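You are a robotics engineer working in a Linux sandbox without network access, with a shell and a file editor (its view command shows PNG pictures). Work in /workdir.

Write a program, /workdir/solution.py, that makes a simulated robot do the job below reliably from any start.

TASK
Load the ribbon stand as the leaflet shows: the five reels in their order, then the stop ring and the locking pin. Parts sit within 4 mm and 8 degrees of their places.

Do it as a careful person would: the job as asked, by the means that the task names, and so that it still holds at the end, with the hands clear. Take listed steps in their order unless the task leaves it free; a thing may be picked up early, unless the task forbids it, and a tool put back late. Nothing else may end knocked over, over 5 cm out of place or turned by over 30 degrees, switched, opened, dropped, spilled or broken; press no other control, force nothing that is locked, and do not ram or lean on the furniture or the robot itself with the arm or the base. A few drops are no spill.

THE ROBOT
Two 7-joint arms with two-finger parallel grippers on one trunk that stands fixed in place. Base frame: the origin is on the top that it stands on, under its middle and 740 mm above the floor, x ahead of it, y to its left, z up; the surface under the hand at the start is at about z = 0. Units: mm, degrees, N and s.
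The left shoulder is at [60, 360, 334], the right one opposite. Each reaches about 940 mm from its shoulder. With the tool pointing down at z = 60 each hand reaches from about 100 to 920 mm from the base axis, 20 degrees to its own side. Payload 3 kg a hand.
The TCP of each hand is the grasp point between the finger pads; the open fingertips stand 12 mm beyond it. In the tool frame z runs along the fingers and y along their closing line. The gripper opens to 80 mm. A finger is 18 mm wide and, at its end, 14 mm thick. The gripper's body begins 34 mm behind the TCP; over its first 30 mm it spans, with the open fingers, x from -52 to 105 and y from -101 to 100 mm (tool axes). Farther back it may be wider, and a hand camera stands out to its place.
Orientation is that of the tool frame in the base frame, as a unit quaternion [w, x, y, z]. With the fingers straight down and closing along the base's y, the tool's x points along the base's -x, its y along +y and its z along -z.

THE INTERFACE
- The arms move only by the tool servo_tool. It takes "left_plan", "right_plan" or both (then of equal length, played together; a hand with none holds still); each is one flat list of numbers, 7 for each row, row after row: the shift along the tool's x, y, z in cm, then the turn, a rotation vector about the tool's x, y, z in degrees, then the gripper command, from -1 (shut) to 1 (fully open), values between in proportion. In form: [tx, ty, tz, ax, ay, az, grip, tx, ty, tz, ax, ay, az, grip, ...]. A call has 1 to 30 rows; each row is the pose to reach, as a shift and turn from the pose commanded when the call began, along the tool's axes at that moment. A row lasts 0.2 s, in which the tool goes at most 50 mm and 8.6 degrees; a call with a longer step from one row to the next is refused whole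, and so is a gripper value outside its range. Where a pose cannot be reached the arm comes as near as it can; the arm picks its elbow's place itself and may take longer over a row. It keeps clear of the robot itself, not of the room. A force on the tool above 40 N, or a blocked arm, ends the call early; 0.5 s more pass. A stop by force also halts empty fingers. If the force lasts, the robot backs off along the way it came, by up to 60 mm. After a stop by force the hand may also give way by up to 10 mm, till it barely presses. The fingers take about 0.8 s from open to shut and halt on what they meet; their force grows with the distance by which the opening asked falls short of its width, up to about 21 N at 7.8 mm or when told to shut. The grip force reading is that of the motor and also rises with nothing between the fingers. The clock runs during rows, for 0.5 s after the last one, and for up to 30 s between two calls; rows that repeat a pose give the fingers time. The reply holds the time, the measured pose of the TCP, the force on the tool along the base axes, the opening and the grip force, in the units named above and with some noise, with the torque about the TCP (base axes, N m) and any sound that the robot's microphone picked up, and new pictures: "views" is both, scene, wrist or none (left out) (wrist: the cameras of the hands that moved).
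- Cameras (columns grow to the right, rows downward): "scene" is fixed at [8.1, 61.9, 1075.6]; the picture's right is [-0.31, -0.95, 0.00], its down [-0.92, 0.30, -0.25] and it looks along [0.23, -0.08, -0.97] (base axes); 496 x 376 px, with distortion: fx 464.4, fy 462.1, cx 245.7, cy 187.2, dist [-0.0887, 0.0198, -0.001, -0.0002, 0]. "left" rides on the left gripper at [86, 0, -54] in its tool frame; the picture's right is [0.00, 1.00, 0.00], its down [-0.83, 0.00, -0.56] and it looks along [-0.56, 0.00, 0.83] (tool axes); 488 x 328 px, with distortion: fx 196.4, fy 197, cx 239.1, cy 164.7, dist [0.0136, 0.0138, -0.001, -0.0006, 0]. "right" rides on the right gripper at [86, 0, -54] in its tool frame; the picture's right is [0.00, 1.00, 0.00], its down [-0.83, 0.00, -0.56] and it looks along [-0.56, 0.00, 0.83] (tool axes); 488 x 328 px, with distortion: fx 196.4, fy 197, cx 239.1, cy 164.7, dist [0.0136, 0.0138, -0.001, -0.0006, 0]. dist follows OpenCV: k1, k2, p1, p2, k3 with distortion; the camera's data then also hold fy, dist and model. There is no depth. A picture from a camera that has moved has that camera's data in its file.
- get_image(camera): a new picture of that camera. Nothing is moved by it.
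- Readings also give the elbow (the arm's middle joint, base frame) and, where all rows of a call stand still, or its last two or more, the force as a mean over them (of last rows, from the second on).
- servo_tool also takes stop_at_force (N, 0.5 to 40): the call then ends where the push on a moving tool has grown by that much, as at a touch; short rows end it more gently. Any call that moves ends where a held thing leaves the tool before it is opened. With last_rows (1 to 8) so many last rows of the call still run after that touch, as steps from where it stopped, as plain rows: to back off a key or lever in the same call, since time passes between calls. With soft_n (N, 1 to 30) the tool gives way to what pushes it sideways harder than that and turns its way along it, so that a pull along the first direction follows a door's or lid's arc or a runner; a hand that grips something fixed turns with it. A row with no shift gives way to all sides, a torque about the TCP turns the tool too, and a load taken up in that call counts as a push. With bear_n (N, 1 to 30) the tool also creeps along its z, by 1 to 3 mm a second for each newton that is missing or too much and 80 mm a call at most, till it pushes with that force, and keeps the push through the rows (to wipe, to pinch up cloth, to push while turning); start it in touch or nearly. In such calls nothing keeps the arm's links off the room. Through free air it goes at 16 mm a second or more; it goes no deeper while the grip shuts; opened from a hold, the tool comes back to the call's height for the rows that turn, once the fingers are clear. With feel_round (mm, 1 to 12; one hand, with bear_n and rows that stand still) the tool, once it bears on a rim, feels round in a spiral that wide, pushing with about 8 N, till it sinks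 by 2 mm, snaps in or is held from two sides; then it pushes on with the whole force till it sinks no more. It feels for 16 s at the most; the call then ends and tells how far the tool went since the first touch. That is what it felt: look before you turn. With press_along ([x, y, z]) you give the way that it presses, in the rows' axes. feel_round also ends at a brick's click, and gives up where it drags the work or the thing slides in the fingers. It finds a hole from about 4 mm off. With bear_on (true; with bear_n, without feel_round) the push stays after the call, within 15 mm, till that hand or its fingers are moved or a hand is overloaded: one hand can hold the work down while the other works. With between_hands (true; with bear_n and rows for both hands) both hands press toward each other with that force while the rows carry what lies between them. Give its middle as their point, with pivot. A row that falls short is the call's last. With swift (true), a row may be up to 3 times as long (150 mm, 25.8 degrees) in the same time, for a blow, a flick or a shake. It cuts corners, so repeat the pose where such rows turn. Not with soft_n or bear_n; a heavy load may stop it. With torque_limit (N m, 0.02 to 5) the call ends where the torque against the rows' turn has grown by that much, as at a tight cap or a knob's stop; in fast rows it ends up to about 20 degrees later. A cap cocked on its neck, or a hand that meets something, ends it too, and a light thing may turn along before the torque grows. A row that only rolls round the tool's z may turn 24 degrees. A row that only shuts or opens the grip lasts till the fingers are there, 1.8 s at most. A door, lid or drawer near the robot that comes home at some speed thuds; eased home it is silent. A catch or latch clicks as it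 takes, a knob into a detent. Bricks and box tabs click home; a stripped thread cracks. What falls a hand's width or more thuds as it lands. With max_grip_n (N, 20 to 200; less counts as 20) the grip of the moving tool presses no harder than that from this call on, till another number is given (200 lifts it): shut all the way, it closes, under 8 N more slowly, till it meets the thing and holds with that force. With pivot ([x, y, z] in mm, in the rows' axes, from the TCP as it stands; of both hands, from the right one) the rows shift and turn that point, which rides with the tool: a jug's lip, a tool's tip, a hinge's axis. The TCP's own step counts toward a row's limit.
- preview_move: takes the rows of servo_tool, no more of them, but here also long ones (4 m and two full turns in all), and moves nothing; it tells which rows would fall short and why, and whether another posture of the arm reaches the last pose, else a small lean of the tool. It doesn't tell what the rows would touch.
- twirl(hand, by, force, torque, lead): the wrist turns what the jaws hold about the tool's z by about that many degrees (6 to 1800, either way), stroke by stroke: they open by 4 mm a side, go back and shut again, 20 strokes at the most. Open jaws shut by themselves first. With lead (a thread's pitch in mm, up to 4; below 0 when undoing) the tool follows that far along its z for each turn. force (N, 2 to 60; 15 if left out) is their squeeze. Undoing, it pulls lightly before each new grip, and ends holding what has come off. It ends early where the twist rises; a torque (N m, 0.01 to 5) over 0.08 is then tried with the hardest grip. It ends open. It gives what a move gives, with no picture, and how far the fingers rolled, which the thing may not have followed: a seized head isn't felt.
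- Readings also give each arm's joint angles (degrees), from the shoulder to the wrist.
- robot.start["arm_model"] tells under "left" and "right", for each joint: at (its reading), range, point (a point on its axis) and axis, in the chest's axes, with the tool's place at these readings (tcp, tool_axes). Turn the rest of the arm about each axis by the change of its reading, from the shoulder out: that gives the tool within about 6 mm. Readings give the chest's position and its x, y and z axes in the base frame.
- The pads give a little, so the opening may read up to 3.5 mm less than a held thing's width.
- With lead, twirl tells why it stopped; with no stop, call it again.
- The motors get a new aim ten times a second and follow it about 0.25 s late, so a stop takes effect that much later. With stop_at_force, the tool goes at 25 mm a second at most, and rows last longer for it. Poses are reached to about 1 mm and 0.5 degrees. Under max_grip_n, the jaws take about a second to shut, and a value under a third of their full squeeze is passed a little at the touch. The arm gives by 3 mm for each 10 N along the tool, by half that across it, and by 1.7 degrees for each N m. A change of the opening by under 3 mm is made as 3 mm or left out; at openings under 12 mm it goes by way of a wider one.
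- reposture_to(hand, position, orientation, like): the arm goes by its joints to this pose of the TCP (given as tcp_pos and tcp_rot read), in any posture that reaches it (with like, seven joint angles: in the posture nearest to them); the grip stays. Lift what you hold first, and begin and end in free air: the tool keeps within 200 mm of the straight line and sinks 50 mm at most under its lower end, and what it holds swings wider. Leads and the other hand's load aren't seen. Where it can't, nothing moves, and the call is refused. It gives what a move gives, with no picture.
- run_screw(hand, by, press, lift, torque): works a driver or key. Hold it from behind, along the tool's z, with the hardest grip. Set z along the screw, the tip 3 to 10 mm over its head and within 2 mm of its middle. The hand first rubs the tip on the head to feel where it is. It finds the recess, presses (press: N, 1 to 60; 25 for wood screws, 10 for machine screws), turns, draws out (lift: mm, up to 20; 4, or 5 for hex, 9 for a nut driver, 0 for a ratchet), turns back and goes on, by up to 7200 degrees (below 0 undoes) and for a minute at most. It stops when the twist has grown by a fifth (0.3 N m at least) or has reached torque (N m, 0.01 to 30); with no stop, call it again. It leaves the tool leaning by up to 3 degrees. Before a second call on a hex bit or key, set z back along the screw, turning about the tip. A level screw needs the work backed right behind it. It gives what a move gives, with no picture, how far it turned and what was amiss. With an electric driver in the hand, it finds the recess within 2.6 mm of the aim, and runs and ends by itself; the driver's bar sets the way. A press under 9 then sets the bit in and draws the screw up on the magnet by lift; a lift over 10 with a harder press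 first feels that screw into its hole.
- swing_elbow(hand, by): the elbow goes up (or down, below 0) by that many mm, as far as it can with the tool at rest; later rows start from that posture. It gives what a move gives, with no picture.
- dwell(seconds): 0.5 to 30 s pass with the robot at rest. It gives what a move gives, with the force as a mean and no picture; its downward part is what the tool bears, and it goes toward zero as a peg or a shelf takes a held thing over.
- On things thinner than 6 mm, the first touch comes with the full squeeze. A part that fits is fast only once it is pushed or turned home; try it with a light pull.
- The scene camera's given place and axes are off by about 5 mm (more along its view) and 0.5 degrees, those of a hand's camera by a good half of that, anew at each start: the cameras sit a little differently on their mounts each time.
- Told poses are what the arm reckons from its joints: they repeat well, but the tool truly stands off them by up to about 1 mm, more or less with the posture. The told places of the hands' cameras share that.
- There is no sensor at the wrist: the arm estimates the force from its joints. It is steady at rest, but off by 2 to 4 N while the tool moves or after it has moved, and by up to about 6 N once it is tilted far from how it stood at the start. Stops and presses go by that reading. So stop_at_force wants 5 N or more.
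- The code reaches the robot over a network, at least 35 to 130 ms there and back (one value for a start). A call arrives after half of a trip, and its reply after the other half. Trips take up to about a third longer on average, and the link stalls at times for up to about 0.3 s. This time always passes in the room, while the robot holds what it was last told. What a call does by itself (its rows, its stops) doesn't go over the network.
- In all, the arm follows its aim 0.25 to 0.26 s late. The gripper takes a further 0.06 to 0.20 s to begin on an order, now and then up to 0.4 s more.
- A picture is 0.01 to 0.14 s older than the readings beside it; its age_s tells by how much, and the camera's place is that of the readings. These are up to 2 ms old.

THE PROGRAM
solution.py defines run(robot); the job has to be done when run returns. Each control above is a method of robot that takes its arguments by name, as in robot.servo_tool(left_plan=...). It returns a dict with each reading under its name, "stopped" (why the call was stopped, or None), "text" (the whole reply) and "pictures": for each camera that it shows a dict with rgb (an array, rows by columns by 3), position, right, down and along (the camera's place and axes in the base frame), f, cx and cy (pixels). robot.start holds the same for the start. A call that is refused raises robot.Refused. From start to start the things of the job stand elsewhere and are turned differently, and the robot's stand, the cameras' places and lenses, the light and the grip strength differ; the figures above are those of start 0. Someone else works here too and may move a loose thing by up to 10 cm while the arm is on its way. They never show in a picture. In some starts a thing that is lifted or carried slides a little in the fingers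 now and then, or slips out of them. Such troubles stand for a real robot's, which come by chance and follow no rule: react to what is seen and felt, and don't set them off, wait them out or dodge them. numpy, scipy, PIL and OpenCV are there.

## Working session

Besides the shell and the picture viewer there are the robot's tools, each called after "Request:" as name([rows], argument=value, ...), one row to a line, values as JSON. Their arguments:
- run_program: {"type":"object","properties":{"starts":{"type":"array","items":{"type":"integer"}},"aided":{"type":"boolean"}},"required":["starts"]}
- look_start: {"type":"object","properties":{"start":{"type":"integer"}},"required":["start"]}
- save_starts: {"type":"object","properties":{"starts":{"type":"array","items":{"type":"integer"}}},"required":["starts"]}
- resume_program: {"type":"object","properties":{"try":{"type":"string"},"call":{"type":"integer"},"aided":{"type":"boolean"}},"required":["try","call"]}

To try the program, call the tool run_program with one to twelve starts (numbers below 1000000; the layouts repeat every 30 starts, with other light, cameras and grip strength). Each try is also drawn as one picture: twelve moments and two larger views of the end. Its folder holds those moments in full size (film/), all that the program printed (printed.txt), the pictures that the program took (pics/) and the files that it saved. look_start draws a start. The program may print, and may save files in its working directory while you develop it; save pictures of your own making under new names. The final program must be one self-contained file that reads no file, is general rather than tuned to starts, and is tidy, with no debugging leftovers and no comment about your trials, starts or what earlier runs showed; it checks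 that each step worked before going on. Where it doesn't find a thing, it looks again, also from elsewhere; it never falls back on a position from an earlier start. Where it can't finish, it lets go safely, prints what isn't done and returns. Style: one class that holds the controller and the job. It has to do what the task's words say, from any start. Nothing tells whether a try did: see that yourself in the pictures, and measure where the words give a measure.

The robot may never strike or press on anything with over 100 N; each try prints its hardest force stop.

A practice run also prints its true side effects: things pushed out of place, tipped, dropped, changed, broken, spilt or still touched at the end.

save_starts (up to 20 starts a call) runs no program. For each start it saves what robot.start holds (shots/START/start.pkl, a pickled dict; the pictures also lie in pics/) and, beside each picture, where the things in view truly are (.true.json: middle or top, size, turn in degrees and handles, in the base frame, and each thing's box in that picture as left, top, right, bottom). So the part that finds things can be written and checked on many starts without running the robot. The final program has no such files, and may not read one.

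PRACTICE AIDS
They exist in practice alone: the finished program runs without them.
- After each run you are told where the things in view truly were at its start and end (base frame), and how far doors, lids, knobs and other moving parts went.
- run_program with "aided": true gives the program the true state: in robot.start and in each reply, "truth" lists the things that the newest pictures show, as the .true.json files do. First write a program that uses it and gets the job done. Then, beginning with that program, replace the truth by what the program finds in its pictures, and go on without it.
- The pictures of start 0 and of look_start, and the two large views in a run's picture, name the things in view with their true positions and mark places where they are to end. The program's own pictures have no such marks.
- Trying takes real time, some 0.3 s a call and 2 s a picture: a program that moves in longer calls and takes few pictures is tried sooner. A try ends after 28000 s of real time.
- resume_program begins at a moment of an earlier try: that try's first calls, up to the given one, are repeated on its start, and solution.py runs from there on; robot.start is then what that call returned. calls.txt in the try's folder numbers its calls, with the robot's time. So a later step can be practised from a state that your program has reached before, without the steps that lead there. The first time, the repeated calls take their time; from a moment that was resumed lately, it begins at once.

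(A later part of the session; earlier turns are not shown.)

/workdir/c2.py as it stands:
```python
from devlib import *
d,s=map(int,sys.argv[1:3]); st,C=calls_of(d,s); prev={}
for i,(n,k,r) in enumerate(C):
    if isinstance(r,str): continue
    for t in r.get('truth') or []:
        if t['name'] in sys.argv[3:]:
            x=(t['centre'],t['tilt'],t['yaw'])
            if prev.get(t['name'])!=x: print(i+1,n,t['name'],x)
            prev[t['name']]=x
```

View /workdir/v/a.png

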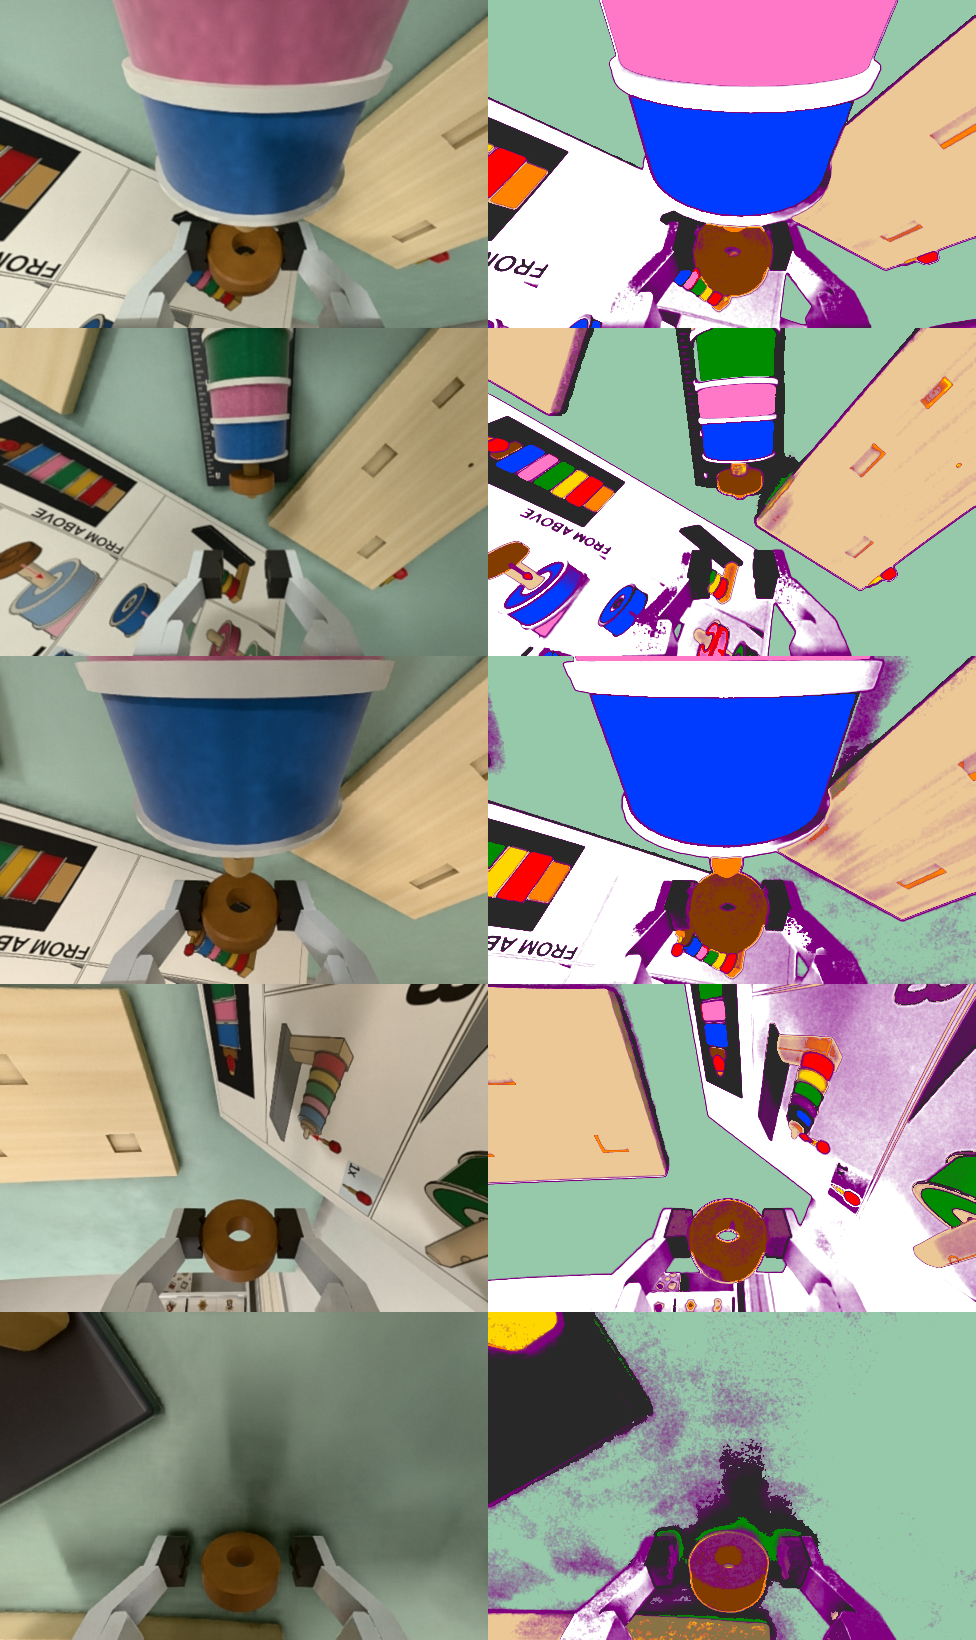

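```bash
cd /workdir; export OMP_NUM_THREADS=1 OPENBLAS_NUM_THREADS=1; python3 c2.py 16 0 "locking pin" | head -42; sed -n 141,200p runs/016_start2/printed.txt | cut -c1-190; sed -n 154,165p runs/016_start0/printed.txt | cut -c1-190
```

```text
1 servo_tool locking pin ([447.0, 275.0, 10.0], 90, -90.0)
286 servo_tool locking pin ([446.0, 275.0, 10.0], 90, -90.0)
287 servo_tool locking pin ([447.0, 275.0, 35.0], 90, -90.0)
288 servo_tool locking pin ([447.0, 275.0, 172.0], 90, -90.0)
289 reposture_to locking pin ([231.0, -33.0, 172.0], 90, 180.0)
290 servo_tool locking pin ([231.0, -34.0, 17.0], 91, 180.0)
291 servo_tool locking pin ([231.0, -34.0, 10.0], 90, 180.0)
300 servo_tool locking pin ([158.0, -5.0, 10.0], 90, 1.0)
315 servo_tool locking pin ([157.0, -11.0, 9.0], 87, -6.0)
316 servo_tool locking pin ([157.0, -10.0, 10.0], 90, -5.0)
330 servo_tool locking pin ([157.0, -11.0, 10.0], 90, -6.0)
331 servo_tool locking pin ([157.0, -11.0, 35.0], 90, -6.0)
332 servo_tool locking pin ([157.0, -10.0, 171.0], 90, -6.0)
333 reposture_to locking pin ([229.0, -33.0, 171.0], 91, 1.0)
334 servo_tool locking pin ([230.0, -33.0, 16.0], 90, 1.0)
335 servo_tool locking pin ([230.0, -33.0, 10.0], 90, 1.0)
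350 servo_tool locking pin ([230.0, -33.0, 35.0], 90, 1.0)
351 servo_tool locking pin ([229.0, -35.0, 169.0], 90, 1.0)
352 reposture_to locking pin ([421.0, -23.0, 181.0], 0, 105.0)
354 servo_tool locking pin ([423.0, -23.0, 141.0], 1, 106.0)
355 servo_tool locking pin ([422.0, -24.0, 141.0], 0, 106.0)
357 servo_tool locking pin ([422.0, -24.0, 132.0], 0, 106.0)
358 servo_tool locking pin ([422.0, -23.0, 132.0], 0, 105.0)
359 servo_tool locking pin ([422.0, -23.0, 132.0], 1, 105.0)
360 servo_tool locking pin ([422.0, -24.0, 133.0], 1, 105.0)
361 servo_tool locking pin ([422.0, -23.0, 141.0], 0, 106.0)
362 servo_tool locking pin ([422.0, -24.0, 163.0], 0, 106.0)
363 reposture_to locking pin ([422.0, -24.0, 180.0], 1, 120.0)
365 servo_tool locking pin ([422.0, -23.0, 141.0], 1, 120.0)
367 servo_tool locking pin ([423.0, -23.0, 132.0], 1, 121.0)
368 servo_tool locking pin ([423.0, -23.0, 131.0], 1, 120.0)
369 servo_tool locking pin ([422.0, -24.0, 132.0], 1, 120.0)
370 servo_tool locking pin ([423.0, -23.0, 132.0], 1, 120.0)
372 servo_tool locking pin ([422.0, -24.0, 130.0], 1, 120.0)
373 servo_tool locking pin ([423.0, -24.0, 129.0], 0, 120.0)
374 servo_tool locking pin ([422.0, -24.0, 128.0], 0, 120.0)
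375 servo_tool locking pin ([422.0, -23.0, 130.0], 0, 120.0)
376 servo_tool locking pin ([422.0, -24.0, 128.0], 0, 120.0)
377 servo_tool locking pin ([423.0, -24.0, 129.0], 0, 120.0)
378 servo_tool locking pin ([422.0, -23.0, 128.0], 0, 120.0)
380 servo_tool locking pin ([423.0, -24.0, 125.0], 0, 120.0)
381 servo_tool locking pin ([422.0, -23.0, 130.0], 1, 120.0)
[230] t370 hang stop ring right cost 0.6
   [232] held stop ring n1 share 0.96 ratio 0.94 area 4621 [0.96, 0.95] d[-0.9  0.  -1.4 -0.  -1.9  0.2] ERR[-0.7  0.7  0.6] tilt 91.9/90
   [232] furn stand n1 share 0.53 ratio 0.38 area 15622 [0.53, 0.51] d[ 1.2 -1.2  0.8 -0.1 -0.1  0.1] ERR[4.6 2.5 0.8] yaw 0.5
   [234] held stop ring n1 share 0.77 ratio 0.84 area 4336 [0.77, 0.78] d[-0.1  0.1  0.  -0.   1.5 -0.4] ERR[-0.5  0.3  0.3] tilt 88.5/88
   [234] furn stand n2 share 0.39 ratio 0.01 area 34902 [0.39, 0.24] REJECTED
Setback: the stand is not seen where it was.
[236] t383 survey
   [239] held stop ring n1 share 0.99 ratio 0.95 area 4626 [0.99, 0.99] d[ 0.1 -0.   0.   0.  -1.6  0.2] ERR[-0.4  0.3  1.2] tilt 119.6/118
   [241] held stop ring n1 share 0.96 ratio 0.94 area 4637 [0.96, 0.96] d[ 0.1 -0.   0.   0.  -0.5  0.1] ERR[-0.8  1.4  0.6] tilt 120.1/118
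   [241] furn* leaflet n2 share 0.68 ratio 0.75 area 7389 [0.68, 0.6]
   [241] furn* board n2 share 1.00 ratio 0.95 area 14200 [1.0, 1.0]
   [241] furn* board n2 share 0.79 ratio 0.99 area 19775 [0.79, 0.79]
   [241] furn* stand n2 share 0.90 ratio 0.55 area 10442 [0.9, 0.89] ERR[-1.4  0.2  0.7] yaw 0.3
   [241] loose* locking pin n2 share 0.72 ratio 0.61 area 135 [0.55, 0.5, 0.72, 0.55] ERR[-1.4 -1.5 -8.5] tilt 73.8/0
[241] t391 hang stop ring right cost 0.3
   [243] held stop ring n1 share 0.86 ratio 0.89 area 4638 [0.86, 0.83] d[ 0.   0.   0.  -0.  -0.1  0.1] ERR[-0.9  0.3  0.2] tilt 89.9/88
   [243] furn stand n1 share 0.97 ratio 0.27 area 15086 [0.97, 0.5] d[ 1.2 -0.6  0.8 -0.1  0.1  0.1] ERR[-0.4  0.3  0.8] yaw 0.4
   [245] held stop ring n1 share 0.81 ratio 0.75 area 4354 [0.81, 0.76] d[-0.1  0.   0.  -0.   1.4 -0.4] ERR[-0.8  0.7  0.5] tilt 88.7/88
   [245] furn stand n2 share 0.82 ratio 0.00 area 31886 [0.82, 0.46] REJECTED
Setback: the stand is not seen where it was.
[247] t401 survey
   [250] held stop ring n1 share 0.97 ratio 0.95 area 4627 [0.97, 0.97] d[-0.1 -0.1 -0.1  0.  -1.   0.4] ERR[-0.6  0.5  0.6] tilt 119.8/118
   [253] held stop ring n1 share 0.97 ratio 0.96 area 4623 [0.97, 0.97] d[-0.   0.  -0.  -0.   0.6 -0.2] ERR[ 0.2 -0.6  1.1] tilt 119.3/118
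   [253] furn* leaflet n2 share 0.73 ratio 0.87 area 12381 [0.73, 0.79]
   [253] furn* board n2 share 0.95 ratio 0.98 area 1429 [0.95, 0.4]
   [253] furn* board n2 share 0.66 ratio 0.99 area 24326 [0.66, 0.66]
   [253] furn* stand n2 share 0.51 ratio 0.24 area 7571 [0.51, 0.22] ERR[ 246.9 -119.9   -0.6] yaw -117.1
   [253] loose* locking pin n2 share 0.52 ratio 0.46 area 169 [0.52, 0.37, 0.38, 0.37] ERR[ 296.6 -332.7   -7.7] tilt 90.0/0
[253] t410 hang stop ring right cost 1.6
   [255] held stop ring n1 share 0.92 ratio 0.58 area 4656 [0.92, 0.92] d[ 0.3  0.   0.1 -0.  -1.1  0. ] ERR[-0.3  1.9  0.9] tilt 90.9/89
   [255] furn stand n1 share 0.28 ratio 0.21 area 19493 [0.12, 0.28] REJECTED
Setback: the stand is not seen where it was.
[255] t415 survey
   [257] held stop ring n1 share 0.94 ratio 0.92 area 4626 [0.94, 0.94] d[-0.4 -0.  -0.1 -0.   0.5  0.1] ERR[-0.1 -0.   0.7] tilt 119.9/118
   [259] held stop ring n1 share 0.94 ratio 0.94 area 4625 [0.94, 0.96] d[-0.   0.   0.  -0.   0.4 -0.5] ERR[ 0.  -0.1  0.5] tilt 119.6/118
   [259] furn* leaflet n2 share 0.86 ratio 0.58 area 9158 [0.48, 0.86]
   [259] furn* board n2 share 0.90 ratio 0.92 area 16869 [0.9, 0.9]
   [259] furn* board n2 share 0.82 ratio 1.00 area 21239 [0.82, 0.83]
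   [259] furn* stand n2 share 0.85 ratio 0.49 area 10639 [0.85, 0.85] ERR[-1.3 -0.2  1.1] yaw 0.3
   [259] loose* locking pin n2 share 0.98 ratio 0.63 area 110 [0.48, 0.98, 0.58, 0.93] ERR[-2.7  4.5 -6.9] tilt 0.0/0
[259] t420 hang stop ring right cost 1.3
   [261] held stop ring n1 share 0.86 ratio 0.91 area 4628 [0.86, 0.86] d[-0.   0.   0.  -0.  -0.3  0.2] ERR[-0.4 -0.2  1. ] tilt 90.2/88
   [261] furn stand n1 share 0.98 ratio 0.30 area 14648 [0.98, 0.48] d[ 1.4 -0.4  1.1 -0.1  0.1  0.1] ERR[-0.1  0.1  1.1] yaw 0.4
   [263] held stop ring n1 share 0.64 ratio 0.78 area 4233 [0.64, 0.62] d[ 0.3 -0.   0.1 -0.  -0.4 -0. ] ERR[-0.9  0.2  0.9] tilt 90.7/88
   [263] furn stand n2 share 0.85 ratio 0.00 area 34500 [0.85, 0.45] REJECTED
Setback: the stand is not seen where it was.
[265] t431 survey
   [268] held stop ring n1 share 0.96 ratio 0.94 area 4620 [0.96, 0.96] d[-0.4 -0.  -0.1  0.   0.3  0.2] ERR[-0.1 -0.4  1.3] tilt 120.0/118
   [270] held stop ring n1 share 0.88 ratio 0.93 area 4433 [0.88, 0.91] d[-3.3 -0.   0.1  0.   0.5 -0.2] ERR[-0.7  0.8  0.4] tilt 119.4/118
   [270] furn* leaflet n2 share 0.72 ratio 0.68 area 7925 [0.72, 0.76]
   [270] furn* board n2 share 0.97 ratio 0.95 area 14328 [0.97, 0.97]
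   [270] furn* board n2 share 0.91 ratio 0.98 area 19809 [0.91, 0.9]
   [270] furn* stand n2 share 0.92 ratio 0.57 area 10489 [0.92, 0.91] ERR[-1.3  0.2  0.9] yaw 0.3
   [270] loose* locking pin n2 share 0.63 ratio 0.59 area 141 [0.49, 0.56, 0.48, 0.63] ERR[-1.3 -5.  -3.5] tilt 69.8/0
[270] t439 set_down
   [273] glide STOP left [  0.3  -0.4 -12.8] force [ 0.6  1.6 -0.9]
[273] t458 release
[275] t461 pick stop ring right cost 1.6 key [12  0] open 52 tool z [-0.  -2.1 -9.8]
   [278] loose stop ring n1 share 0.86 ratio 0.45 area 457 [0.86, 0.79, 0.85, 0.69] d[-0.5  0.8 -0.5  0.   0.1  0.6] ERR[ 0.5 -0.1  0.1] tilt 90.0/90
   [280] loose stop ring n2 share 0.87 ratio 0.29 area 1567 [0.87, 0.87, 0.87, 0.54] d[-0.4  0.   0.4  0.   0.  -0.6] ERR[0.6 0.3 0.5] tilt 90.0/90
[258] t408 pick locking pin right cost 7.9 key [40  0] open 36 tool z [ 5.8 -3.1 -7.5]
   [264] loose locking pin n1 share 0.75 ratio 0.87 area 320 [0.5, 0.75, 0.5, 0.74] d[ 5.2  3.3  1.7 -0.   0.  15.4] ERR[ 0.5  0.3 14.5] tilt 90.0/90
Setback: the locking pin has moved.
[264] t419 pick locking pin right cost 6.0 key [40  0] open 36 tool z [ 6.4  0.1 -7.7]
   [267] loose locking pin n1 share 0.81 ratio 0.86 area 309 [0.81, 0.75, 0.82, 0.75] d[-0.  -1.3 -1.2  0.   0.  -0.4] ERR[ 0.5 -1.1 13.3] tilt 90.0/90
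   [267] furn board n5 share 0.67 ratio 0.96 area 19871 [0.67, 0.69] d[ 0.  -0.3 -0.9 -0.2 -0.1 -0.1]
Setback: there is no room for the fingers round the locking pin.
[267] t422 pick locking pin right cost 7.3 key [30  0] open 36 tool z [ 5.  -1.7 -8.5]
   [270] loose locking pin n1 share 0.80 ratio 0.88 area 332 [0.8, 0.74, 0.8, 0.76] d[ 1.2  0.9 -1.2 -0.  -0.   0.1] ERR[ 1.7 -0.1 12.1] tilt 90.0/90
   [270] furn board n5 share 0.66 ratio 0.97 area 18806 [0.66, 0.69] d[-0.  -0.1 -1.  -0.2 -0.   0.1]
   [272] loose locking pin n2 share 0.75 ratio 0.91 area 847 [0.64, 0.75, 0.75, 0.78] d[-0.6 -0.1 -6.   0.   0.   0.1] ERR[ 1.1 -0.2  6.1] tilt 90.0/90
Setback: there is no room for the fingers round the locking pin.
```

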